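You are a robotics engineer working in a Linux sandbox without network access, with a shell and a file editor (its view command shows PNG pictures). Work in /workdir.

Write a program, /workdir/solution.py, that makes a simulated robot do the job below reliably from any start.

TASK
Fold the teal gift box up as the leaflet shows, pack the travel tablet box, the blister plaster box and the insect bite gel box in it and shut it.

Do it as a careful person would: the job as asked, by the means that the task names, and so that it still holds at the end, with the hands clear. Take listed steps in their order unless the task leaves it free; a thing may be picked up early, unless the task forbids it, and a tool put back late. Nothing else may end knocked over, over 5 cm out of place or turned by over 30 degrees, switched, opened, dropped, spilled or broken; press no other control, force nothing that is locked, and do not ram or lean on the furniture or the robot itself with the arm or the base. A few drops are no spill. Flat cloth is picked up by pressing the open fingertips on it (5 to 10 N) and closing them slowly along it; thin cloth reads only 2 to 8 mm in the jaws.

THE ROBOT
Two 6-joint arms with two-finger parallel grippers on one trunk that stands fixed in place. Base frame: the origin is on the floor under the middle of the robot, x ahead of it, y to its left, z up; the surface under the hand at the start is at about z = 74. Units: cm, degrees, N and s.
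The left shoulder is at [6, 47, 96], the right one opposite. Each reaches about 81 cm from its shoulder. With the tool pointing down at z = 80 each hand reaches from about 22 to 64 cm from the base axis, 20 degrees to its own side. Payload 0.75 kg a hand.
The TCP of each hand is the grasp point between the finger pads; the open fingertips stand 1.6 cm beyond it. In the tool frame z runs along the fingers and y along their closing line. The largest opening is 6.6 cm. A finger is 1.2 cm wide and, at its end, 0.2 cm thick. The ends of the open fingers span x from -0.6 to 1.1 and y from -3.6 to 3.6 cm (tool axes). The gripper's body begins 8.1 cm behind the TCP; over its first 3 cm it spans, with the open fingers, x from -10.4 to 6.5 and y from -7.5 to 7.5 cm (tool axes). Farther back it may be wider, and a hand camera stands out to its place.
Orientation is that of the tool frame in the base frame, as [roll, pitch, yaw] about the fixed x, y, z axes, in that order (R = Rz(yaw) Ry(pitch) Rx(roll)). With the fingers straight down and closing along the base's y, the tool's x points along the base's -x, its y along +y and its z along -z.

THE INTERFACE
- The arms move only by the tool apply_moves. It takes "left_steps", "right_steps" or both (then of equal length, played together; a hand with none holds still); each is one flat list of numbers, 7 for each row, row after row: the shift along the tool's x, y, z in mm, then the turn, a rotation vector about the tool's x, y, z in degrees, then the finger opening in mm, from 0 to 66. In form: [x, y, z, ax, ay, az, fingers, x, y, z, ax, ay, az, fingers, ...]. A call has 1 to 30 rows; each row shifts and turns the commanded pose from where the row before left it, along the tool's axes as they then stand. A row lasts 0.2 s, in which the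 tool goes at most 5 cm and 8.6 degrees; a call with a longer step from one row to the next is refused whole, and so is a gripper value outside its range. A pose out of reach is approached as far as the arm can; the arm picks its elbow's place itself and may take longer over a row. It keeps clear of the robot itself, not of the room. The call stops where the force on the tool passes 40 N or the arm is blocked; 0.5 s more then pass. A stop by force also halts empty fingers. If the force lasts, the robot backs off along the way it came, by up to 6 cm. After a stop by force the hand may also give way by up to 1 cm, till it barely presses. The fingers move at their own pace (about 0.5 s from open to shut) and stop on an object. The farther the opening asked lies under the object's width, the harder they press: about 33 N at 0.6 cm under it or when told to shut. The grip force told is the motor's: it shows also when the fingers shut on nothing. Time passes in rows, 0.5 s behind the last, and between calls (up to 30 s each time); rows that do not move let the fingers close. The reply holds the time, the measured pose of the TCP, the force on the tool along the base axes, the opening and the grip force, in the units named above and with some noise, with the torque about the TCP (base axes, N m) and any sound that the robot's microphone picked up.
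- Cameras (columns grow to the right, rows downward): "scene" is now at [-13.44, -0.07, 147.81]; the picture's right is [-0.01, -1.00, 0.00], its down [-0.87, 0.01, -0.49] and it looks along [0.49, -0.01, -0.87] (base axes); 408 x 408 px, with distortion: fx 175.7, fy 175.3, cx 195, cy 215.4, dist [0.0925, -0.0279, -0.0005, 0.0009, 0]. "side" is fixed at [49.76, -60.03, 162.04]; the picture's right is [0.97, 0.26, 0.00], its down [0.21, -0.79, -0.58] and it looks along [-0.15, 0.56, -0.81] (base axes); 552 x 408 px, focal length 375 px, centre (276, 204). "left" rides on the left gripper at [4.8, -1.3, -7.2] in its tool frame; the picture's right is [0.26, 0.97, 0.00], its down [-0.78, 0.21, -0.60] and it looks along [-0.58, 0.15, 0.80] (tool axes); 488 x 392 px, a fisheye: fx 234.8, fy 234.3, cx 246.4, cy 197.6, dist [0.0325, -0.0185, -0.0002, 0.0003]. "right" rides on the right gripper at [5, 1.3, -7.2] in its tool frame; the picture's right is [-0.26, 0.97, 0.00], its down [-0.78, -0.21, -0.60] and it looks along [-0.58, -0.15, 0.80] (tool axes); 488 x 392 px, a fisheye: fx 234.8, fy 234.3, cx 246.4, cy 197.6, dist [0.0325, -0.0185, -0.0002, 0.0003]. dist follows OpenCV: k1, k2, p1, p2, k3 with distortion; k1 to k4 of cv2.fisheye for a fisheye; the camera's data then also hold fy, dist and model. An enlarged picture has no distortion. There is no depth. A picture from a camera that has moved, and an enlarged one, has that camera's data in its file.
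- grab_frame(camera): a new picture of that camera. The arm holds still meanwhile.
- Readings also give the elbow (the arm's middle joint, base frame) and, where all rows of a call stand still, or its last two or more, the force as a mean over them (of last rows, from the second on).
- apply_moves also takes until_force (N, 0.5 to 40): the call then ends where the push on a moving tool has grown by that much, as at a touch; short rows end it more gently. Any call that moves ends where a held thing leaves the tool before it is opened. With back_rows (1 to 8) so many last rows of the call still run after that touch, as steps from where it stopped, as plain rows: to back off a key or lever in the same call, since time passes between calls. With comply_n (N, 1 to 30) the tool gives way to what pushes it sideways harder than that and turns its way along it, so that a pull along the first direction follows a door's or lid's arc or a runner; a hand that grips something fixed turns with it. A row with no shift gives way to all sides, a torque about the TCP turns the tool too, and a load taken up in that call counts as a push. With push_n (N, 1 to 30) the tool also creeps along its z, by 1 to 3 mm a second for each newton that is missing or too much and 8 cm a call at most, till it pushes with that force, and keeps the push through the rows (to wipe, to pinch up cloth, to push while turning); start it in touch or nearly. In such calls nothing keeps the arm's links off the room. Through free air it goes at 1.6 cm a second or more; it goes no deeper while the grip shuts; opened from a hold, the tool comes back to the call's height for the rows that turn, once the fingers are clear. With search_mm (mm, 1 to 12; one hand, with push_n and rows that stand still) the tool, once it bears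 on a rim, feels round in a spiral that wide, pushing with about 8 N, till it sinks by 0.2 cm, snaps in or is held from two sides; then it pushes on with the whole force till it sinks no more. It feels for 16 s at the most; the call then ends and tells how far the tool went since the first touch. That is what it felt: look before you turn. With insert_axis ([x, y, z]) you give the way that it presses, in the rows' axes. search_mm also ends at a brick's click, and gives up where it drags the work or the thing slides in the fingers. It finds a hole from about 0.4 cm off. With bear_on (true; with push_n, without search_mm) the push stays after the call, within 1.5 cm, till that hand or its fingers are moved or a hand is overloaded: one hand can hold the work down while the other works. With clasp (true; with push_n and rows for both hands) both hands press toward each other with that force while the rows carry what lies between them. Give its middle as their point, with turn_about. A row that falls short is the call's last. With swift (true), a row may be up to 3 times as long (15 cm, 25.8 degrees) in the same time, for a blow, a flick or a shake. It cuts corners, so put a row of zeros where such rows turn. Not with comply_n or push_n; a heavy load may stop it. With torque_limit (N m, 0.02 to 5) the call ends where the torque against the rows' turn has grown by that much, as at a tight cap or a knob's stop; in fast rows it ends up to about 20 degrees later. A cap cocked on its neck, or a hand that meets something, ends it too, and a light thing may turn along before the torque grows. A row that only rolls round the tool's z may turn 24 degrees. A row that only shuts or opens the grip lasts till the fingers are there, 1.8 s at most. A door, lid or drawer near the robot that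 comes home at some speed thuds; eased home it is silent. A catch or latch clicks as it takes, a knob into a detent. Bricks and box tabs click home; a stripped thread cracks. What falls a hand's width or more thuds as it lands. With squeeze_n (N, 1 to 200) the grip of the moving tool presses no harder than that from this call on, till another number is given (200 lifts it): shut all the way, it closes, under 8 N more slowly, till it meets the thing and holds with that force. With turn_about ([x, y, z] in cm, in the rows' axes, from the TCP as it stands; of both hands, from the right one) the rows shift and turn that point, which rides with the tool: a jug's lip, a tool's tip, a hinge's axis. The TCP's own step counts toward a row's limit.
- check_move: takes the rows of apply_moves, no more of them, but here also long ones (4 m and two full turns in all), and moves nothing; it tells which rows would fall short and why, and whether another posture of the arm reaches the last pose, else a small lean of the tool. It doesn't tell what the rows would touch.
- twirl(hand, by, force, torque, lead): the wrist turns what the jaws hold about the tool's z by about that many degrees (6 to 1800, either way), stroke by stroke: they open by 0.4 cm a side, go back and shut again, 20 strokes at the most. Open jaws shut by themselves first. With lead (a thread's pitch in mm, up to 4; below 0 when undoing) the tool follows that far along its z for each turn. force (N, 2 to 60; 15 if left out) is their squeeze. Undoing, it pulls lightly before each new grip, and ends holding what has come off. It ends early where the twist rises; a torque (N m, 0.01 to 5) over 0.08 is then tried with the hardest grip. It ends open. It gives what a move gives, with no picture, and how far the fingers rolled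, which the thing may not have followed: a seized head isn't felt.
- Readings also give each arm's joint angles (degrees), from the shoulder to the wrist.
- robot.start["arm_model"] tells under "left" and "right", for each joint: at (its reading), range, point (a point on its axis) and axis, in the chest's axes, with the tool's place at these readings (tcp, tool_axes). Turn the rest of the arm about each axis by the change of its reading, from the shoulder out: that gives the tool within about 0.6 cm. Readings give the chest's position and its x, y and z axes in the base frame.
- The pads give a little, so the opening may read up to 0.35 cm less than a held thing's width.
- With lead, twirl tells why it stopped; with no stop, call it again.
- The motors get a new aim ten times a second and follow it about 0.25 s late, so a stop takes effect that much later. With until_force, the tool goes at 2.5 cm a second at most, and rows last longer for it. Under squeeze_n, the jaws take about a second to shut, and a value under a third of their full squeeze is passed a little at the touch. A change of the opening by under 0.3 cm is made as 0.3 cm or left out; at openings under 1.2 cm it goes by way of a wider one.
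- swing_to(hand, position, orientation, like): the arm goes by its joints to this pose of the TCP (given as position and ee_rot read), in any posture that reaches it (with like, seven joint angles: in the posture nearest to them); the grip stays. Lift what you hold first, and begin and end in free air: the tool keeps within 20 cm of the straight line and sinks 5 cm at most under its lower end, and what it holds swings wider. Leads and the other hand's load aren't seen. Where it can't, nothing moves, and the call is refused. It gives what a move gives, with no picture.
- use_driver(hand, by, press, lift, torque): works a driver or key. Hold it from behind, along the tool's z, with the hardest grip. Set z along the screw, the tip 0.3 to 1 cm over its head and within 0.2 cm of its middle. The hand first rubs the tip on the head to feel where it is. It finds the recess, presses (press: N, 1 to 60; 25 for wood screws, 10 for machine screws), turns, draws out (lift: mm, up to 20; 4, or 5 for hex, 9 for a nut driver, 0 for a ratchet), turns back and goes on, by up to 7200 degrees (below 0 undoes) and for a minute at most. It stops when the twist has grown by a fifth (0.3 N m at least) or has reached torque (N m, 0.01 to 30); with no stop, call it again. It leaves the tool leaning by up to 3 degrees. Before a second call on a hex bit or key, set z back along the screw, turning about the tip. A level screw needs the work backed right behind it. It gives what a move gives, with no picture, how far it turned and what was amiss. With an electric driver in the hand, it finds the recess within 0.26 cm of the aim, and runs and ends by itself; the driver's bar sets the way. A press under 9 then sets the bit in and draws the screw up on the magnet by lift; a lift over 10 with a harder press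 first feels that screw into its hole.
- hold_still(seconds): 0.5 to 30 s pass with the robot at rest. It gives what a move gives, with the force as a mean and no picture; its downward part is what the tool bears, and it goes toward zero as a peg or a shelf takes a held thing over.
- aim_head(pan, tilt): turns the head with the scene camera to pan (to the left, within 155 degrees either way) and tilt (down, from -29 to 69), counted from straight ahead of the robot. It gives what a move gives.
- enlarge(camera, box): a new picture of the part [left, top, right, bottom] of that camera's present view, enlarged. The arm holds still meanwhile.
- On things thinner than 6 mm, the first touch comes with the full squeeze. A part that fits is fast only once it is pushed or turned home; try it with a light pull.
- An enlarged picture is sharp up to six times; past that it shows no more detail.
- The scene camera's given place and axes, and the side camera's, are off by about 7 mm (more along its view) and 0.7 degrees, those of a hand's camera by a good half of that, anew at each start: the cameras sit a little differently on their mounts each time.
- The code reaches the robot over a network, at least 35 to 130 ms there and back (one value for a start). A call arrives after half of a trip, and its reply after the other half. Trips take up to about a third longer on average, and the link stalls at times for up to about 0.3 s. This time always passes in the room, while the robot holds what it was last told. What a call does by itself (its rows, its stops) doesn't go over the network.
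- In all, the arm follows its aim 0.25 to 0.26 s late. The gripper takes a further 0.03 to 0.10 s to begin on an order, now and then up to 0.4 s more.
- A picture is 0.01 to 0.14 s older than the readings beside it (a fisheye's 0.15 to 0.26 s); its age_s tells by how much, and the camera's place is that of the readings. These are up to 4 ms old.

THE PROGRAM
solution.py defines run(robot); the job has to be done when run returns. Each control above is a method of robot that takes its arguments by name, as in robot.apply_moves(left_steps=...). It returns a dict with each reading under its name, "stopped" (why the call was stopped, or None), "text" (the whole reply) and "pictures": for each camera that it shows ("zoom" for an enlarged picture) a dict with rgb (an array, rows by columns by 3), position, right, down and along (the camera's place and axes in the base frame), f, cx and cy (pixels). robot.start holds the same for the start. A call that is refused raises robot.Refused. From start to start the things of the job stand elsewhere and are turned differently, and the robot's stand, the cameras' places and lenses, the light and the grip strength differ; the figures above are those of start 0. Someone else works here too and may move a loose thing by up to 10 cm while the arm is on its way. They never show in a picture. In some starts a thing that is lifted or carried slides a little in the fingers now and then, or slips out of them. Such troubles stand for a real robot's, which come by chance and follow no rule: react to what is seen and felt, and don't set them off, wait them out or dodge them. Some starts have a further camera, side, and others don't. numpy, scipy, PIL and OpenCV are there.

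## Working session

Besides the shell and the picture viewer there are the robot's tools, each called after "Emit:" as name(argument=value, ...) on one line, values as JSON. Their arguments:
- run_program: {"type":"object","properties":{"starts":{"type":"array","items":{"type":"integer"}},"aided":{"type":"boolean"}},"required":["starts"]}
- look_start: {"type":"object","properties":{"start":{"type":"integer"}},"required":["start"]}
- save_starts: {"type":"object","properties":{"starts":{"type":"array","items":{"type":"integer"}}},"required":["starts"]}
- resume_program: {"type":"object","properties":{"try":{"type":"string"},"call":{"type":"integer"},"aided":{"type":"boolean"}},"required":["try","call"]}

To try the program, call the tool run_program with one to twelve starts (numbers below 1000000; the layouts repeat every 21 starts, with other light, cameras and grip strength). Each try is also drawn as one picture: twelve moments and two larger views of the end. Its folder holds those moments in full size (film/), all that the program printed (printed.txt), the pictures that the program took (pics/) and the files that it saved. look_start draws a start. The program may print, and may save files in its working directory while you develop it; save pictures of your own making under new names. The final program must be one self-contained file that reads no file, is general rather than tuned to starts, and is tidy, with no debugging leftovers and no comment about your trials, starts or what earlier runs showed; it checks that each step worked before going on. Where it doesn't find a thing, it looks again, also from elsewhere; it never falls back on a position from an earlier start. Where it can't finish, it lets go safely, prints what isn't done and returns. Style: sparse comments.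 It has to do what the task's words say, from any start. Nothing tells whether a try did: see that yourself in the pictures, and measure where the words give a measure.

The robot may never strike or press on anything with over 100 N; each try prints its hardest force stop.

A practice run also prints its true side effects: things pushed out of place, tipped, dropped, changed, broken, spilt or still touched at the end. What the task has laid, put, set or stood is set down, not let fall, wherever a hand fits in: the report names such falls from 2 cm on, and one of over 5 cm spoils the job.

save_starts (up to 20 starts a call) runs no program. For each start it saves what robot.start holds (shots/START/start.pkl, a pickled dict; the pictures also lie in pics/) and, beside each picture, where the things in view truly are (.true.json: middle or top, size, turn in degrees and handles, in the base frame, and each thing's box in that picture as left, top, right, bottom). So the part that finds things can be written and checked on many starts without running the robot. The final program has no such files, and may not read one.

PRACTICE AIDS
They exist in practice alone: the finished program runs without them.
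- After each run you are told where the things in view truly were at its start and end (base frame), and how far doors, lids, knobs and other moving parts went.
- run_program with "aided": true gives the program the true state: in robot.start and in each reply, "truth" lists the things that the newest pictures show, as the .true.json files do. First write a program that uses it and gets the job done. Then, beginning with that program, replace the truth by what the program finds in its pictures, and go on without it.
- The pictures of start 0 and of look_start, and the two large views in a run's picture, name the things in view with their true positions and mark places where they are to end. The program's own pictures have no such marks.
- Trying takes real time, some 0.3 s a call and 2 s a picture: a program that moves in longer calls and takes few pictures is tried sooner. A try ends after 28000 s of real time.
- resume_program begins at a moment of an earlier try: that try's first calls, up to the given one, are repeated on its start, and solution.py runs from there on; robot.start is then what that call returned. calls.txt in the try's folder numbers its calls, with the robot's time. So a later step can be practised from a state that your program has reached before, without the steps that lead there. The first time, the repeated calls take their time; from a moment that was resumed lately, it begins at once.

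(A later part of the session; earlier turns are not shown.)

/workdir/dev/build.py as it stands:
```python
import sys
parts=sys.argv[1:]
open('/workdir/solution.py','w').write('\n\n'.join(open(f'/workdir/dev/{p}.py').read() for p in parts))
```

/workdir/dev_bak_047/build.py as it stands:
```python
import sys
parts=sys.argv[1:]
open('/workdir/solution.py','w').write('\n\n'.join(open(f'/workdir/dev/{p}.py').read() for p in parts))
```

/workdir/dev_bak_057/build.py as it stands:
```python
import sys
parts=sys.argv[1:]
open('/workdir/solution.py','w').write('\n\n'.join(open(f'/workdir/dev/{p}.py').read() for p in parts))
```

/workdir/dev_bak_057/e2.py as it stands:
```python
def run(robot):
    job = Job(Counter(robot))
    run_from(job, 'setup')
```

```bash
cd /workdir; ls; cat b.sh lg.sh; wc -l *.py
```

```text
b.sh
dev
dev_bak_047
dev_bak_057
lg.sh
pics
runs
shots
solution.py
start0
v
cd /workdir; python3 dev/build.py a_base b_arm c_box c_see c_find c_fit c_eyes x_dbg x_eyes d_fold d_pack e_job e2; python3 -c 'import solution'
#!/bin/sh
# lg.sh run from [to]
sed -n "/== $2/,/== ${3:-XXXX}/p" /workdir/runs/$1*/log.txt | sed -e 's/ box\[-\?0.[01] -\?0.[01] -\?0.[0-3]\]//' -e 's/stopped in row/row/' -e 's/the force on the tool passed.*/40N/' | grep -v '^ *[~^]\|^CHECK\|^Trace\|^look[0-9]* *$\|^    ' | cut -c1-170
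1828 solution.py
```

```bash
cd /workdir; ./lg.sh 058_start0 setup | head -120
```

```text
== setup
look1  ERR[-1.5 -0.9 0.0] mv[-0.3 -0.6 2.3] fault 0.013
look2  ERR[-1.4 -0.9 0.2] fault 0.012
look3  ERR[-1.4 -0.9 0.2] fault 0.012
cal [ 1.86 -0.03  0.  ] 0.09 [6, 6] [11, 12] [-0.35 -0.01  1.6 ] [ 0.29 -0.49 -0.42] edge 25.0 (np.float64(-64.5), np.float64(64.0))
== make_room
picked w=3.91 g=9.3  F=[ 0 -1  4] e=[ 0.07 -0.04 -0.05]
put       F=[-8  3  6] e=[ 0.06 -0.06 -0.04]
picked w=3.89 g=9.7  F=[ 4 -1  2] e=[-0.15 -0.01  0.07]
put       F=[ 7 -2  6] e=[ 0.01 -0.03  0.03]
picked w=3.89 g=9.2  F=[12 -4  0] e=[-0.08  0.07  0.03]
put       F=[ 6 -1  6] e=[-0.    0.03 -0.05]
picked w=3.91 g=8.7  F=[-5  2  1] e=[-0.11  0.08 -0.  ]
put       F=[ 7 -2  7] e=[-0.05 -0.08  0.1 ]
picked w=3.91 g=8.0  F=[ 5 -1  0] e=[ 0.04 -0.03 -0.11]
put       F=[-10   4   5] e=[ 0.09  0.05 -0.13]
  File "solution.py", line 1056, in run_from
  File "solution.py", line 1682, in make_room
  File "solution.py", line 1590, in until
<run_path>.Failed: moving the travel tablet box aside
```

```bash
cd /workdir; wc -l dev/*.py; cat dev/a_base.py dev/b_arm.py
```

```text
    63 dev/a_base.py
    38 dev/an1.py
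    29 dev/an2.py
    37 dev/an3.py
    18 dev/an4.py
    12 dev/an5.py
    16 dev/an6.py
   270 dev/b_arm.py
     3 dev/build.py
    74 dev/c_box.py
   143 dev/c_eyes.py
    39 dev/c_find.py
   183 dev/c_fit.py
   143 dev/c_see.py
   411 dev/d_fold.py
    25 dev/d_job0.py
    83 dev/d_pack.py
    54 dev/e1.py
     3 dev/e2.py
   264 dev/e_job.py
    38 dev/exp1.py
    56 dev/fit0.py
    16 dev/h1.py
    12 dev/h2.py
    34 dev/h3.py
     6 dev/h4.py
    10 dev/h5.py
    10 dev/h6.py
    29 dev/h7.py
    67 dev/harness.py
    30 dev/kin.py
     2 dev/lib.py
     6 dev/off.py
     9 dev/t1.py
    12 dev/t2.py
     8 dev/t3.py
    29 dev/t4.py
    15 dev/t5.py
    15 dev/t6.py
    18 dev/t7.py
    94 dev/x_dbg.py
    34 dev/x_eyes.py
  2458 total
"""Folds the teal gift box, packs the three cartons and shuts it.  Units: cm, degrees, N."""
import re

import cv2
import numpy as np
from scipy.ndimage import map_coordinates
from scipy.optimize import least_squares, minimize
from scipy.spatial.transform import Rotation

TABLE = 74.0
CARD = 0.3
X, Y, Z = np.eye(3)


class Failed(Exception):
    pass


class Stopped(Failed):
    pass


def vec(*values):
    return np.array(values, float)


def unit(v):
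    v = np.asarray(v, float)
    return v / np.linalg.norm(v, axis=-1, keepdims=True)


def sin(a):
    return np.sin(np.radians(a))


def cos(a):
    return np.cos(np.radians(a))


def atan2(y, x):
    return np.degrees(np.arctan2(y, x))


def wrap(a):
    return (a + 180) % 360 - 180


def rot(v):
    return cv2.Rodrigues(np.radians(np.asarray(v, float)))[0]


def rotvec(R):
    return Rotation.from_matrix(R).as_rotvec(degrees=True)


def tool_frame(z, x):
    z = unit(z)
    x = unit(x - z * (z @ x))
    return np.column_stack([x, np.cross(z, x), z])


def polar(radius, angle):
    return vec(radius * cos(angle), radius * sin(angle))
# ---------------------------------------------------------------- arms

JOINTS = [0, 1, 3, 4, 5, 6]
LOW = vec(-170, -100, 5, -170, -100, -170)
HIGH = vec(170, 69.5, 175, 170, 122, 170)
TIP = vec(0.55, 0, 1.6)
SAG = vec(0.2, 0.183, 0.18, 0.7, 0.4, 0.7)
FRICTION = vec(0.13, 0.5, 0.5, 0.22, 0.24, 0.2)
LOAD_FRICTION = vec(0, 0.09, 0, 0, 0, 0)
MOST_FORCE = 33


class Chain:
    """Kinematics of one arm; err holds joint zeros (6), shoulder shift (3), tilt (2) and link lengths (3)."""

    def __init__(self, shoulder, err=np.zeros(14)):
        self.sign = -np.sign(shoulder[1])
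        self.zero = err[:6]
        self.origin = shoulder + err[6:9]
        self.base = rot([err[9], err[10], 0])
        self.upper = vec(5.955, 0, 30 + err[11])
        self.fore, self.hand = 30 + err[12], 19.97 + err[13]

    def links(self, q):
        q = q + self.zero
        R, p, axes, points = self.base, self.origin, [], []
        for angle, axis, step in zip(q, [Z * self.sign, Y, Y, Z * self.sign, Y, Z * self.sign],
                                     [0 * Z, self.upper, 0 * Z, self.fore * Z, 0 * Z, self.hand * Z]):
            axes.append(R @ axis)
            points.append(p)
            R = R @ rot(axis * angle)
            p = p + R @ step
        return p, R, np.array(axes), np.array(points)

    def pose(self, q):
        return self.links(q)[:2]

    def joints(self, p, R, near=None):
        w = self.base.T @ (p - R[:, 2] * self.hand - self.origin)
        upper, reach = np.linalg.norm(self.upper), np.linalg.norm(w)
        c = (reach ** 2 - upper ** 2 - self.fore ** 2) / (2 * upper * self.fore)
        if abs(c) > 1:
            return None
        bend, offset = np.degrees(np.arccos(c)), atan2(self.upper[0], self.upper[2])
        waist = atan2(w[1], w[0])
        lift = atan2(np.hypot(w[0], w[1]), w[2]) - atan2(self.fore * sin(bend), upper + self.fore * c) - offset
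        M = (self.base @ rot(Z * waist) @ rot(Y * (lift + bend + offset))).T @ R
        q = vec(waist * self.sign, lift, bend + offset, atan2(M[1, 2], M[0, 2]) * self.sign,
                atan2(np.hypot(M[0, 2], M[1, 2]), M[2, 2]), atan2(M[2, 1], -M[2, 0]) * self.sign) - self.zero
        if near is not None:
            q = near + wrap(q - near)
        return q

    def load(self, q, force=(0, 0, 0)):
        """Joint torques (N m) from the arm's weight and from pressing with that force."""
        p, R, axes, P = self.links(q)
        masses = [(1, 0.79, P[1] + 0.68 * (P[2] - P[1])), (2, 0.73, P[2] + 0.62 * (P[4] - P[2])),
                  (4, 0.115, P[4] + 4.7 * R[:, 2]), (5, 0.6, p - 10 * R[:, 2] - 0.8 * R[:, 0])]
        torque = np.cross(axes, p + R @ TIP - P) @ np.asarray(force) * -0.01
        for link, mass, centre in masses:
            torque[:link + 1] += (np.cross(axes, centre - P)[:, 2] * -0.0981 * mass)[:link + 1]
        return torque

    def felt(self, q, torque):
        """The size of the force that the robot reckons from those motor torques."""
        p, _, axes, P = self.links(q)
        J = np.hstack([np.cross(axes, p - P) / 100, axes])
        return np.linalg.norm(np.linalg.solve(J.T @ J + 1e-4 * np.eye(6), J.T @ torque)[:3])


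class Pose:
    """The point midway between the fingertips, the tool's axes, the opening and the force to press with."""

    def __init__(self, tip, R, width, force=(0, 0, 0)):
        self.tip, self.R, self.width, self.force = np.asarray(tip, float), R, width, np.asarray(force, float)

    def moved(self, shift=(0, 0, 0), width=None, force=None):
        return Pose(self.tip + shift, self.R, self.width if width is None else width,
                    self.force if force is None else force)

    def blend(self, other, t):
        return Pose(self.tip + t * (other.tip - self.tip), self.R @ rot(t * rotvec(self.R.T @ other.R)),
                    self.width + t * (other.width - self.width), self.force + t * (other.force - self.force))


class Arm:
    """Turns true fingertip poses into commands that allow for the sag and friction of the joints."""

    def __init__(self, name, start):
        self.name = name
        self.shoulder = np.array(start['arm_model'][name]['point'][1]) + np.round(start['chest position'])
        self.nominal = self.true = Chain(self.shoulder)
        self.mount = np.zeros(6)
        self.trim = {1: np.zeros(6), -1: np.zeros(6)}
        self.read(start)
        self.command = self.q.copy()
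        self.aim = self.pose()

    def read(self, reply):
        n = self.name
        self.reading = (np.array(reply[n + '_position']),
                        Rotation.from_euler('xyz', reply[n + '_ee_rot'], degrees=True).as_matrix())
        self.q = np.array(reply[n + '_joint angles'])[JOINTS]
        fine = self.nominal.joints(*self.reading, near=self.q)
        if fine is not None and np.abs(fine - self.q).max() < 0.3:
            self.q = np.clip(fine, self.q - 0.05, self.q + 0.05)
        self.width, self.grip = reply[n + '_width'], reply[n + '_gripper_force']
        self.force = np.array(reply[n + '_contact_force'])

    def pose(self):
        p, R = self.true.pose(self.q)
        return Pose(p + R @ TIP, R, self.width)

    def solve(self, pose, near=None):
        return self.true.joints(pose.tip - pose.R @ TIP, pose.R, near)

    def reaches(self, pose, margin=0.0):
        q = self.solve(pose)
        return q is not None and bool(np.all(q > LOW + margin) and np.all(q < HIGH - margin) and q[4] > 8)

    def commands(self, poses):
        """Joint commands for a run of poses, and the way in which each joint last moves."""
        at, out, way = self.q, [], np.zeros(6)
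        for pose in poses:
            q = self.solve(pose, at)
            if q is None or np.any(q < LOW - 3) or np.any(q > HIGH + 3):
                raise Failed('a pose is out of reach of the %s arm' % self.name)
            torque = self.nominal.load(q, pose.force)
            way = np.where(np.abs(q - at) > 0.02, np.sign(q - at), way)
            band = FRICTION + LOAD_FRICTION * np.abs(torque)
            trim = np.where(way > 0, self.trim[1], np.where(way < 0, self.trim[-1], (self.trim[1] + self.trim[-1]) / 2))
            weight = self.nominal.load(q)
            effort = weight - torque + way * band / SAG
            effort *= min(1, MOST_FORCE / max(self.nominal.felt(q, effort), 1))
            out.append(np.clip(q + SAG * (effort - weight) + trim, LOW - 4, HIGH + vec(4, 0.4, 2, 4, 3, 4)))
            at = np.where(np.abs(q - at) > 0.02, q, at)
        return out, way, q

    def row(self, before, after, width):
        (p, R), (p1, R1) = self.nominal.pose(before), self.nominal.pose(after)
        return vec(*(10 * R.T @ (p1 - p)), *rotvec(R.T @ R1), 10 * np.clip(width, 0, 6.6))

    def learn(self, way, wanted, before):
        for sign in (1, -1):
            moved = (way == sign) & (sign * (self.q - before) > 0.15)
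            self.trim[sign] = np.clip(self.trim[sign] + 0.5 * moved * (wanted - self.q), -0.7, 0.7)


class Rig:
    """Both arms and the cameras."""

    def __init__(self, robot):
        self.robot = robot
        self.arms = {n: Arm(n, robot.start) for n in ('left', 'right')}
        self.last = robot.start
        self.heard = ''
        self.cameras = list(robot.start['pictures'])

    def take(self, reply):
        self.last = reply
        self.heard += ''.join(re.findall(r'heard: .*', reply['text']))
        for arm in self.arms.values():
            if arm.name + '_position' in reply:
                arm.read(reply)
        return reply

    def swing(self, arm, pose):
        q = arm.solve(pose)
        q = q - SAG * arm.nominal.load(q)
        p, R = arm.nominal.pose(q)
        angles = Rotation.from_matrix(R).as_euler('xyz', degrees=True)
        self.take(self.robot.swing_to(hand=arm.name, position=p.tolist(), orientation=angles.tolist(),
                                      like=np.insert(q, 2, 0).tolist()))
        arm.command, arm.aim = q, pose.moved(width=arm.aim.width)

    def move(self, paths, step=2.0, learn=False, **options):
        """Plays lists of poses (one list an arm, all of one length), at most `step` cm a row."""
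        runs = {arm: [] for arm in paths}
        at = {arm: arm.aim for arm in paths}
        for goals in zip(*paths.values()):
            goals = dict(zip(paths, goals))
            size = max(max(np.linalg.norm(g.tip - at[a].tip), np.linalg.norm(rotvec(at[a].R.T @ g.R)) / 2.5,
                           np.linalg.norm(g.force - at[a].force) / 10)
                       for a, g in goals.items())
            count = max(1, int(np.ceil(size / step)))
            for arm, goal in goals.items():
                runs[arm] += [at[arm].blend(goal, (i + 1) / count) for i in range(count)]
            at = goals
        if step > 0.6:
            for arm, run in runs.items():
                end, prior = run[-1], ([arm.aim] + run)[-2]
                run[-1:] = [prior.blend(end, t) for t in (0.7, 0.93, 1)]
        plans = {arm: arm.commands(run) for arm, run in runs.items()}
        before = {arm: arm.q for arm in paths}
        self.play({arm: [(q, p.width) for q, p in zip(plans[arm][0], runs[arm])] for arm in paths}, options)
        for arm, (_, way, wanted) in plans.items():
            arm.aim = at[arm]
            if learn:
                arm.learn(way, wanted, before[arm])

    def play(self, queue, options):
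        """Sends joint commands as rows, halving those that are too long."""
        while any(queue.values()):
            rows, i = {arm: [] for arm in queue}, 0
            while i < min(30, len(next(iter(queue.values())))):
                last = {arm: todo[i - 1][0] if i else arm.command for arm, todo in queue.items()}
                row = {arm: arm.row(last[arm], *todo[i]) for arm, todo in queue.items()}
                if any(np.linalg.norm(r[:3]) > 48 or np.linalg.norm(r[3:6]) > 8.3 for r in row.values()):
                    for arm, todo in queue.items():
                        todo.insert(i, ((last[arm] + todo[i][0]) / 2, todo[i][1]))
                    continue
                for arm in queue:
                    rows[arm] += row[arm].tolist()
                i += 1
            stopped = self.take(self.robot.apply_moves(**{a.name + '_steps': r for a, r in rows.items()},
                                                       **options))['stopped']
            if stopped:
                self.recover(queue, stopped, i)
                continue
            for arm, todo in queue.items():
                arm.command = todo[i - 1][0]
                del todo[:i]

    def recover(self, queue, reason, sent):
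        """A stop relaxes both arms: the idle one presses again, and a slip in the jaws does not end the move."""
        idle = {a: [(a.command, a.aim.width)] * 2 for a in self.arms.values() if a not in queue and a.aim.force.any()}
        for arm in self.arms.values():
            arm.command = arm.q - SAG * arm.nominal.load(arm.q) + (arm.trim[1] + arm.trim[-1]) / 2
        self.play(idle, {})
        row = re.search(r'row (\d+)', reason)
        for todo in queue.values():
            del todo[:min(int(row[1]) - 1 if row else sent, len(todo) - 1)]
        if 'left the tool' not in reason:
            for arm, todo in queue.items():
                arm.aim = arm.pose().moved(width=todo[0][1])
            raise Stopped(reason)

    def travel(self, *goals):
        """Goes by the joints through free air to (arm, pose) goals."""
        paths = {}
        for arm, goal in goals:
            start, end = arm.solve(arm.aim, arm.q), arm.solve(goal)
            if end is None:
                raise Failed('a pose is out of reach of the %s arm' % arm.name)
            paths[arm] = []
            for t in np.linspace(0, 1, 7)[1:-1]:
                p, R = arm.true.pose((arm.q if start is None else start) * (1 - t) + end * t)
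                pose = arm.aim.blend(goal, t)
                bent = Pose(p + R @ TIP, R, pose.width)
                bent = bent.moved(Z * max(0, pose.tip[2] - bent.tip[2]))
                paths[arm].append(bent if arm.reaches(bent) else Pose(p + R @ TIP, R, pose.width))
            paths[arm].append(goal)
        self.move(paths, 2.8, learn=True)

    def go(self, arm, *poses, step=2.0, learn=False, **options):
        self.move({arm: list(poses)}, step, learn, **options)

    def settle(self, *arms, tolerance=0.12):
        """Corrects what is left between aim and reading; for hands in free air."""
        for _ in range(3):
            off = [a for a in arms if np.linalg.norm(a.pose().tip - a.aim.tip) > tolerance]
            if not off:
                break
            self.move({a: [a.aim] * 2 for a in off}, 0.5, learn=True)

    def look(self, camera):
        return self.take(self.robot.grab_frame(camera=camera))['pictures'][camera]

    def enlarge(self, camera, box):
        return self.take(self.robot.enlarge(camera=camera, box=[int(x) for x in box]))['pictures']['zoom']
```

```bash
cd /workdir; cat dev/c_box.py dev/c_eyes.py dev/x_dbg.py dev/x_eyes.py dev/e2.py
```

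```text
# ---------------------------------------------------------------- the things

def both_halves(half):
    return half + [(-u, v) for u, v in half[::-1]]


def blank_panels():
    """For each panel of the flat blank: its parent, the way out from its crease, its outline and its uncut sides."""
    panels = {
        'base': (None, None, both_halves([(8.65, -7.65), (8.65, 7.65)]), (0, 1, 2)),
        'front': ('base', (0, -1), both_halves([(8.65, -7.65), (8.65, -12.45)]), (1,)),
        'top': ('front', (0, -1), both_halves([(8.5, -12.45), (8.5, -13.15)]), (1,)),
        'inner': ('top', (0, -1), both_halves([(8.35, -13.15), (8.15, -17.63), (6.65, -17.63), (6.5, -17.87),
                                               (3.2, -17.87), (3.05, -17.63)]), ()),
        'back': ('base', (0, 1), both_halves([(8.65, 7.65), (8.65, 12.45)]), (1,)),
        'lid': ('back', (0, 1), both_halves([(8.2, 12.45), (8.2, 26.77)]), (0, 1, 2)),
        'flap': ('lid', (0, 1), both_halves([(7.85, 26.77), (6.6, 30.7)]), ())}
    for s in (-1, 1):
        for name, parent, out, outline, uncut in (
                (('side', s), 'base', (s, 0), [(8.65, -7.3), (13.45, -7.3), (13.45, 7.3), (8.65, 7.3)], (0, 2)),
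                (('ear', s, -1), ('side', s), (0, -1),
                 [(8.9, -7.3), (8.9, -13.15), (12.2, -13.15), (13.22, -11.2), (13.22, -7.3)], ()),
                (('ear', s, 1), ('side', s), (0, 1), [(8.9, 7.3), (8.9, 12.7), (12.25, 12.7), (13.3, 10.8), (13.3, 7.3)], ()),
                (('wing', s), 'lid', (s, 0),
                 [(8.2, 12.9), (9.7, 13.55), (11.0, 15.1), (12.3, 17.4), (12.3, 24.4), (8.2, 26.0)], ())):
            panels[name] = (parent, out, [(s * u, v) for u, v in outline], uncut)
    return panels


PANELS = blank_panels()
HINGES = list(PANELS)[1:] + ['tilt']


class Box:
    """The base's frame: u toward the robot, v toward the lid, so mirrored when the lid lies to the left."""

    def __init__(self, centre, yaw, angles=None):
        self.c, self.yaw = vec(centre[0], centre[1], TABLE), yaw
        self.angles = dict.fromkeys(HINGES, 0.0) | (angles or {})
        self.flip = 1 if cos(yaw) < 0 else -1
        self.A = rot(Z * yaw) @ np.diag([self.flip, 1, 1])

    def at(self, *p):
        return self.c + self.A @ vec(*p)

    def dir(self, *p):
        return self.A @ vec(*p)

    def placed(self, centre, yaw):
        return Box(centre, yaw, self.angles)

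    def bent(self, angles):
        return Box(self.c, self.yaw, self.angles | angles)

    def frames(self):
        """For each panel, the map from the flat blank's middle plane to the room."""
        tip = rot(-X * self.angles['tilt'])
        out = {'base': (self.A @ tip, self.at(*(vec(0, 7.65, CARD / 2) - tip @ vec(0, 7.65, 0))))}
        for name, (parent, way, outline, _) in list(PANELS.items())[1:]:
            turn, pivot = rot(vec(way[1], -way[0], 0) * self.angles[name]), vec(*outline[0], 0)
            R, p = out[parent]
            out[name] = R @ turn, p + R @ (pivot - turn @ pivot)
        return out


class Carton:
    def __init__(self, name, size, hue):
        self.name, self.size, self.hue = name, vec(*size), hue
        self.c = self.axis = None

    def corners(self):
        across = np.cross(Z, self.axis)
        return np.array([self.c + a * self.axis * self.size[0] / 2 + b * across * self.size[1] / 2
                         for a, b in ((1, 1), (1, -1), (-1, -1), (-1, 1))])
# ---------------------------------------------------------------- looking

SURVEY = [(0, 10, 16, 0, 15, 0), (-6, 8, 10, 15, 0, -60), (2, 6, 9, 0, 35, -100), (2, 2, 10, 20, 40, -40),
          (-4, 0, 9, 10, 25, 50), (0, 8, 12, -5, 10, 90)]


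def within_reach(arm, pose, margin):
    for _ in range(40):
        if arm.reaches(pose, margin):
            break
        pose = pose.moved(0.5 * unit((arm.shoulder - pose.tip) * [1, 1, 0]))
    return pose


class Eyes:
    """Finds the things and keeps track of them."""

    def scene(self, points=None, margin=0):
        """A picture from the head, enlarged round those points, with the camera's mounting error taken out."""
        if points is None:
            view = self.whole = View(self.rig.look('scene'))
        else:
            uv = self.whole.project(np.vstack([points + margin * d for d in (X, -X, Y, -Y)]))
            size = min(self.whole.rgb.shape[:2])
            half = np.clip(np.ptp(uv, axis=0).max() / 2, size / 12, size / 2)
            middle = np.clip((uv.min(0) + uv.max(0)) / 2, half, np.array(self.whole.rgb.shape[1::-1]) - half)
            view = View(self.rig.enlarge('scene', np.r_[middle - half, middle + half]))
        view.p, view.R = view.p + self.head_shift, self.head_turn @ view.R
        return view

    def wrist(self, arm):
        view = View(self.rig.look(arm.name))
        (cp, cR), (p, R) = camera_in_tool(view, arm.reading), arm.true.pose(arm.q)
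        view.p, view.R = p + R @ (cp + arm.mount[:3]), R @ rot(arm.mount[3:]) @ cR
        return view

    def box_view(self):
        return self.scene(np.vstack([MESH.place(self.box)[0], self.box.at(0, -12, 0), self.box.at(0, 27, 9)]), 4)

    def look(self):
        """Finds the box anew, with the angles of the creases that are free to move."""
        for attempt in range(5):
            picture = Silhouette(self.box_view(), self.table)
            box = picture.fit(self.box, self.free)
            if picture.fault(box) > 0.005:
                other = picture.fit(picture.search(self.box, self.box.yaw + np.arange(-15, 16, 5)), self.free)
                box = min(box, other, key=lambda b: picture.cost(b, self.box))
            self.seen(picture, box)
            if picture.fault(box) < 0.04 * (attempt + 1):
                moved, self.box = np.linalg.norm(box.c - self.box.c), box
                if moved < 4:
                    return
                continue
            if attempt:
                self.holder = None
                self.park(*self.rig.arms.values(), shift=vec(-3, 0, 3) * (attempt - 1))
            self.box = Silhouette(self.scene(), self.table).search(self.box, self.box.yaw + np.arange(-180, 180, 5))
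        raise Failed('finding the gift box')

    def confirm(self, limit=0.35):
        old = self.box
        self.look()
        if np.linalg.norm(old.c - self.box.c) > limit or abs(wrap(old.yaw - self.box.yaw)) > 4 * limit:
            raise Stopped('the box has moved')

    def overviews(self):
        """Pictures of the table from one place after another."""
        yield self.scene(), self.table.colour
        if 'side' in self.rig.cameras:
            yield View(self.rig.look('side')), None
        for arm in self.rig.arms.values():
            for x, y in ((38, 38), (48, 28), (40, 10)):
                pose = Pose(vec(x, y * np.sign(arm.shoulder[1]), TABLE + 24), arm.park.R, 6.6)
                self.rig.travel((arm, within_reach(arm, pose, 3)))
                yield self.wrist(arm), None
            self.park(arm)

    def find(self, carton):
        def close_up():
            return fit_carton(self.scene(carton.corners(), 9), carton, carton.c, 16, self.table, self.table.colour)

        if carton.c is not None and close_up():
            return
        for view, colour in self.overviews():
            if fit_carton(view, carton, vec(50, 0), 80, self.table, colour):
                self.park(*self.rig.arms.values())
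                close_up()
                return
        raise Failed('finding the ' + carton.name)

    def confirm_carton(self, arm, carton):
        old = carton.c
        if not fit_carton(self.wrist(arm), carton, old, 12, self.table) or np.linalg.norm(old - carton.c) > 2:
            raise Stopped('the %s has moved' % carton.name)

    def survey(self, arm):
        """Pictures of the blank from that hand, each with the camera pose that it shows."""
        side, shots, tips, mount = np.sign(arm.shoulder[1]), [], [], None
        for dx, dy, height, tilt_x, tilt_y, turn in SURVEY:
            down = vec(np.tan(np.radians(tilt_x)), -side * np.tan(np.radians(tilt_y)), -1)
            pose = Pose(self.box.at(0, 4, height) + [dx, side * (dy + 3), 0], tool_frame(down, rot(Z * turn * side) @ -X), 6.6)
            self.rig.travel((arm, within_reach(arm, pose, 3)))
            view = View(self.rig.look(arm.name))
            camera = camera_in_tool(view, arm.reading)
            tips += [(*ray, camera) for ray in fingertip_rays(view, arm.reading, arm.width)]
            found = fit_flat(view, self.box, 45, (1.5, 3))
            if found:
                shots.append((arm.q, camera, *found))
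        self.park(arm)
        return shots, tips

    def setup(self):
        """Finds the table and the blank, and measures the errors of the arms and the head against the blank."""
        rig = self.rig
        self.table = Table(View(rig.last['pictures']['scene']))
        for arm, end in zip(rig.arms.values(), self.table.ends[::-1]):
            y = np.sign(arm.shoulder[1]) * np.clip(abs(end) - 8, 33, 43)
            arm.park = Pose(vec(36, y, TABLE + 22), tool_frame(-Z, -X), 6.6)
            rig.swing(arm, arm.park)
        self.table = Table(self.scene())
        self.box = Silhouette(self.whole, self.table).search(Box((45, 0), 0), range(0, 360, 5))
        self.look()
        shots, tips = {}, {}
        for arm in rig.arms.values():
            def survey():
                shots[arm], tips[arm] = [], []
                found = self.survey(arm)
                self.confirm()
                shots[arm], tips[arm] = found

            self.until(lambda: len(shots.get(arm, ())) >= 4, survey, 'measuring the %s arm' % arm.name, look=lambda: None)
        view = self.box_view()
        seen = Silhouette(view, self.table).fit(self.box, [])
        shift, turn = calibrate(shots, tips, seen.c)
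        self.box = seen.placed(seen.c + shift, seen.yaw + turn)
        found = fit_flat(view, self.box, 30, (0.7, 0.6))
        if not found:
            raise Failed('measuring the head camera')
        self.head_shift, self.head_turn = found[0] - view.p, found[1] @ view.R.T
        self.table = Table(self.scene())
        self.front, self.back = list(rig.arms.values())[::self.box.flip]
        self.calibrated(shift, turn, shots, tips)
        self.look()
# ---- debugging helpers
import pickle, os, traceback
np.set_printoptions(precision=2, suppress=True, linewidth=200)
SHORT = {'back wall':'BW','lid':'LID','left back ear':'lbe','right back ear':'rbe','left front ear':'lfe','right front ear':'rfe','left lid wing':'lw','right lid wing':'rw','left side':'LS','right side':'RS','inner wall':'IW','wall top':'WT','front wall':'FW','lid flap':'FL'}
SNAPS = []
real_print = print
def print(*a):
    with open('log.txt', 'a') as f: real_print(*a, file=f)
def truth(rig):
    return {t['name']: t for t in rig.last.get('truth') or []}
def true_box(rig):
    T = truth(rig); b = T['teal gift box']; c = np.array(b['centre']); c[2] = TABLE
    return c, b['yaw']
def fine_box(rig):
    T = truth(rig); c, yaw = true_box(rig)
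    spots = {'right side': (8.65, 0), 'left side': (-8.65, 0), 'front wall': (0, -7.65), 'back wall': (0, 7.65)}
    A = angles(rig)
    if abs(A.get('FW', 9)) < 2: spots['wall top'] = (0, -12.45)
    if abs(A.get('BW', 9)) < 2: spots['lid'] = (0, 12.45)
    if abs(A.get('BW', 9)) < 2 and abs(A.get('LID', 9)) < 2: spots['lid flap'] = (0, 26.77)
    P = [((0, 0), c[:2])] + [(p, T['teal gift box ' + n]['pivot'][:2]) for n, p in spots.items() if 'teal gift box ' + n in T]
    a, b = (np.array([complex(*x[i]) for x in P]) for i in (0, 1))
    if len(P) < 3: return c, yaw
    r = ((b - b.mean()) * np.conj(a - a.mean())).sum(); r /= abs(r); m = b.mean() - r * a.mean()
    return vec(m.real, m.imag, TABLE), np.degrees(np.angle(r))
def angles(rig):
    return {SHORT[n[14:]]: t['now'] for n, t in truth(rig).items() if 'now' in t}
def say(rig, tag, *arms, only=None):
    T = truth(rig); b = T.get('teal gift box')
    s = ' '.join(f'{k}={v:.0f}' for k, v in sorted(angles(rig).items()) if abs(v) > 0.7 and (only is None or k in only))
    e = ' '.join(f'{a.name[0]}err={a.pose().tip - a.aim.tip} F={a.force.round()} w={a.width}' for a in arms)
    snd = [l for l in rig.last['text'].split('\n') if 'sound' in l or 'click' in l or 'hear' in l]
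    print(f"{tag:8s}", (*b['centre'], b['yaw'], b['tilt']) if b else '', s, e, *snd)
def snap(rig, tag, point, half=14, camera='side'):
    pics = rig.robot.start['pictures'] if not hasattr(rig, 'pics0') else rig.pics0
    v = View(pics[camera]); uv = v.project(np.array([point]))[0]
    r = half * v.pic['f'] / np.linalg.norm(point - v.p); h, w = v.rgb.shape[:2]
    box = [int(max(0, uv[0] - r * w / h)), int(max(0, uv[1] - r)), int(min(w, uv[0] + r * w / h)), int(min(h, uv[1] + r))]
    keep(tag, rig.take(rig.robot.enlarge(camera=camera, box=box))['pictures']['zoom']['rgb'])
def keep(tag, rgb):
    im = cv2.resize(np.ascontiguousarray(rgb[..., ::-1]).astype(np.uint8), (400, 320), interpolation=cv2.INTER_AREA)
    im = (255 * (im / 255.) ** 0.8).astype(np.uint8)
    cv2.putText(im, tag, (4, 16), 0, 0.55, (0, 0, 255), 2); SNAPS.append(im)
    for s in range((len(SNAPS) - 1) // 12, (len(SNAPS) - 1) // 12 + 1):
        ims = SNAPS[s * 12:s * 12 + 12]; ims = ims + [im * 0] * (-len(ims) % 4)
        cv2.imwrite(f'sheet{s}.png', np.vstack([np.hstack(ims[i:i + 4]) for i in range(0, len(ims), 4)]))
class Counter:
    def __init__(s, robot): s.r = robot; s.n = 0; s.start = robot.start; s.Refused = robot.Refused
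    def __getattr__(s, k):
        f = getattr(s.r, k)
        def g(**a):
            out = f(**a); s.n += 1; return out
        return g
def save(name, job):
    rb = job.rig.robot; job.rig.robot = None; job.rig.pics0 = getattr(job.rig, 'pics0', rb.start['pictures'])
    import copyreg
    def plain(o):
        if isinstance(o, dict): return {k: plain(v) for k, v in o.items()}
        if isinstance(o, list): return [plain(v) for v in o]
        if type(o).__name__ in ('Job', 'Rig', 'Arm', 'Chain', 'Pose', 'Box', 'Carton', 'View', 'Table'):
            if id(o) in seen: return ('__ref__', id(o))
            seen.add(id(o)); return ('__obj__', type(o).__name__, id(o), plain(o.__dict__))
        return o
    seen = set(); pickle.dump((plain(job), rb.n), open(name + '.pkl', 'wb')); job.rig.robot = rb
    print('CHECKPOINT', name, 'call', rb.n)
def load(path, robot):
    objs = {}
    def build(o):
        if isinstance(o, dict): return {k: build(v) for k, v in o.items()}
        if isinstance(o, list): return [build(v) for v in o]
        if isinstance(o, tuple) and len(o) and isinstance(o[0], str) and o[0] == '__ref__': return objs[o[1]]
        if isinstance(o, tuple) and len(o) and isinstance(o[0], str) and o[0] == '__obj__':
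            x = objs[o[2]] = object.__new__(globals()[o[1]]); x.__dict__.update(build(o[3])); return x
        return o
    d, n = pickle.load(open('/workdir/runs/' + path + '.pkl', 'rb')); job = build(d)
    job.rig.robot = Counter(robot); job.rig.robot.n = n; job.rig.take(robot.start)
    return job
def tips(job, arm, crease):
    b = Box(*fine_box(job.rig)); p = arm.pose(); A = b.A @ job.box.A.T; o = A @ crease.out; y = p.R[:, 1] * np.sign(p.R[:, 1] @ o) * (p.width / 2 + 0.07)
    low = p.R[:, 0] * 0.49 * -np.sign(p.R[2, 0]); r = []
    for s in (-1, 1):
        q = p.tip + low + s * y - (b.c + A @ (crease.origin - job.box.c)); r.append(f'({q @ o:.2f},{q[2]:.2f})')
    return ''.join(r) + f' w={p.width} g={job.rig.last[arm.name + "_gripper_force"]:.0f}'
def brief(job, tag, arm=None, crease=None):
    rig = job.rig; now = angles(rig); old = getattr(job, 'old', {}); job.old = {**old, **now}
    s = ' '.join(f'{k}={v:.0f}' for k, v in sorted(now.items()) if abs(v - old.get(k, 0)) > 0.6)
    if 'teal gift box' in truth(rig):
        c, yaw = fine_box(rig); d = job.box.A.T @ (c - job.box.c); t = truth(rig)['teal gift box']['tilt']
        s += f' box[{d[0]:.1f} {d[1]:.1f} {wrap(yaw - job.box.yaw):.1f}]' + (f' tilt {t}' if t else '')
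        s = re.sub(r' box\[-?0.[012] -?0.[012] -?0.\d\]', '', s)
        if crease: s += ' ' + tips(job, arm, crease)
    if arm: s += f' F={arm.force.round().astype(int)}' + ('' if crease else f' e={job.box.A.T @ (arm.pose().tip - arm.aim.tip)}')
    snd = [l for l in rig.last['text'].split('\n') if 'sound' in l or 'click' in l or 'hear' in l]
    print(f'{tag:8s}', s, *snd)
NAME={'front':'FW','top':'WT','inner':'IW','back':'BW','lid':'LID','flap':'FL','tilt':'T'}
def nm(h): return NAME.get(h) or h[0][0]+''.join('-+'[x>0] for x in h[1:])
class Debug:
    def note(s, tag, *a): brief(s, tag, *a)
    def mark(s, name): save(name, s)
    def seen(s, picture, box):
        rig = s.rig; s.shots = getattr(s, 'shots', 0) + 1; T = truth(rig); tr = true_angles(rig, box.flip)
        pickle.dump(dict(pic=picture.view.pic, p=picture.view.p, R=picture.view.R, colour=s.table.colour, free=s.free, prior=(s.box.c, s.box.yaw, s.box.angles), got=(box.c, box.yaw, box.angles), true=tr, truth=T), open(f'look{s.shots:02d}.pkl', 'wb'))
        o = ' '.join(f'{nm(h)}={box.angles[h]:.0f}' + (f'/{tr[h]:.0f}' if h in tr and abs(tr[h] - box.angles[h]) > 2 else '') for h in HINGES
                     if abs(box.angles[h] - s.box.angles[h]) > 3 or abs(tr.get(h, box.angles[h]) - box.angles[h]) > 4)
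        if 'teal gift box' in T:
            c, yaw = fine_box(rig); d = box.A.T @ (c - box.c)
            if np.abs(d).max() > 0.25 or abs(wrap(yaw - box.yaw)) > 0.8: o += f' ERR[{d[0]:.1f} {d[1]:.1f} {wrap(yaw - box.yaw):.1f}]'
        d = box.A.T @ (box.c - s.box.c)
        if np.abs(d).max() > 0.3 or abs(wrap(box.yaw - s.box.yaw)) > 1: o += f' mv[{d[0]:.1f} {d[1]:.1f} {wrap(box.yaw - s.box.yaw):.1f}]'
        f = picture.fault(box); print(f'look{s.shots}', o, f'fault {f:.3f}' if f > 0.003 else '')
    def calibrated(s, shift, turn, shots, tips):
        print('cal', shift, round(turn, 2), [len(x) for x in shots.values()], [len(x) for x in tips.values()], s.head_shift, rotvec(s.head_turn), 'edge', s.table.edge, s.table.ends)
def true_angles(rig, flip):
    A = angles(rig); out = {}
    for k, n in (('FW', 'front'), ('WT', 'top'), ('IW', 'inner'), ('BW', 'back'), ('LID', 'lid'), ('FL', 'flap')):
        if k in A: out[n] = A[k]
    for l, side in (('l', -flip), ('r', flip)):
        for k, n in ((l.upper() + 'S', ('side', side)), (l + 'fe', ('ear', side, -1)), (l + 'be', ('ear', side, 1)), (l + 'w', ('wing', side))):
            if k in A: out[n] = A[k]
    return out
STEPS = ['setup', 'make_room', 'centre_blank', 'fold_sides', 'fold_ears', 'fold_front', 'fold_back', 'fold_lid', 'pack', 'shut']
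def run_from(job, first, last='shut'):
    try:
        for name in STEPS[STEPS.index(first):STEPS.index(last) + 1]:
            print('==', name); getattr(job, name)(); job.mark(name)
    except Exception:
        print(traceback.format_exc()); real_print(name, traceback.format_exc().split('\n')[-2])
    real_print({nm(k): round(v) for k, v in job.box.angles.items()}, 'calls', job.rig.robot.n)
def run(robot):
    job = Job(Counter(robot))
    run_from(job, 'setup', 'fold_sides')
```

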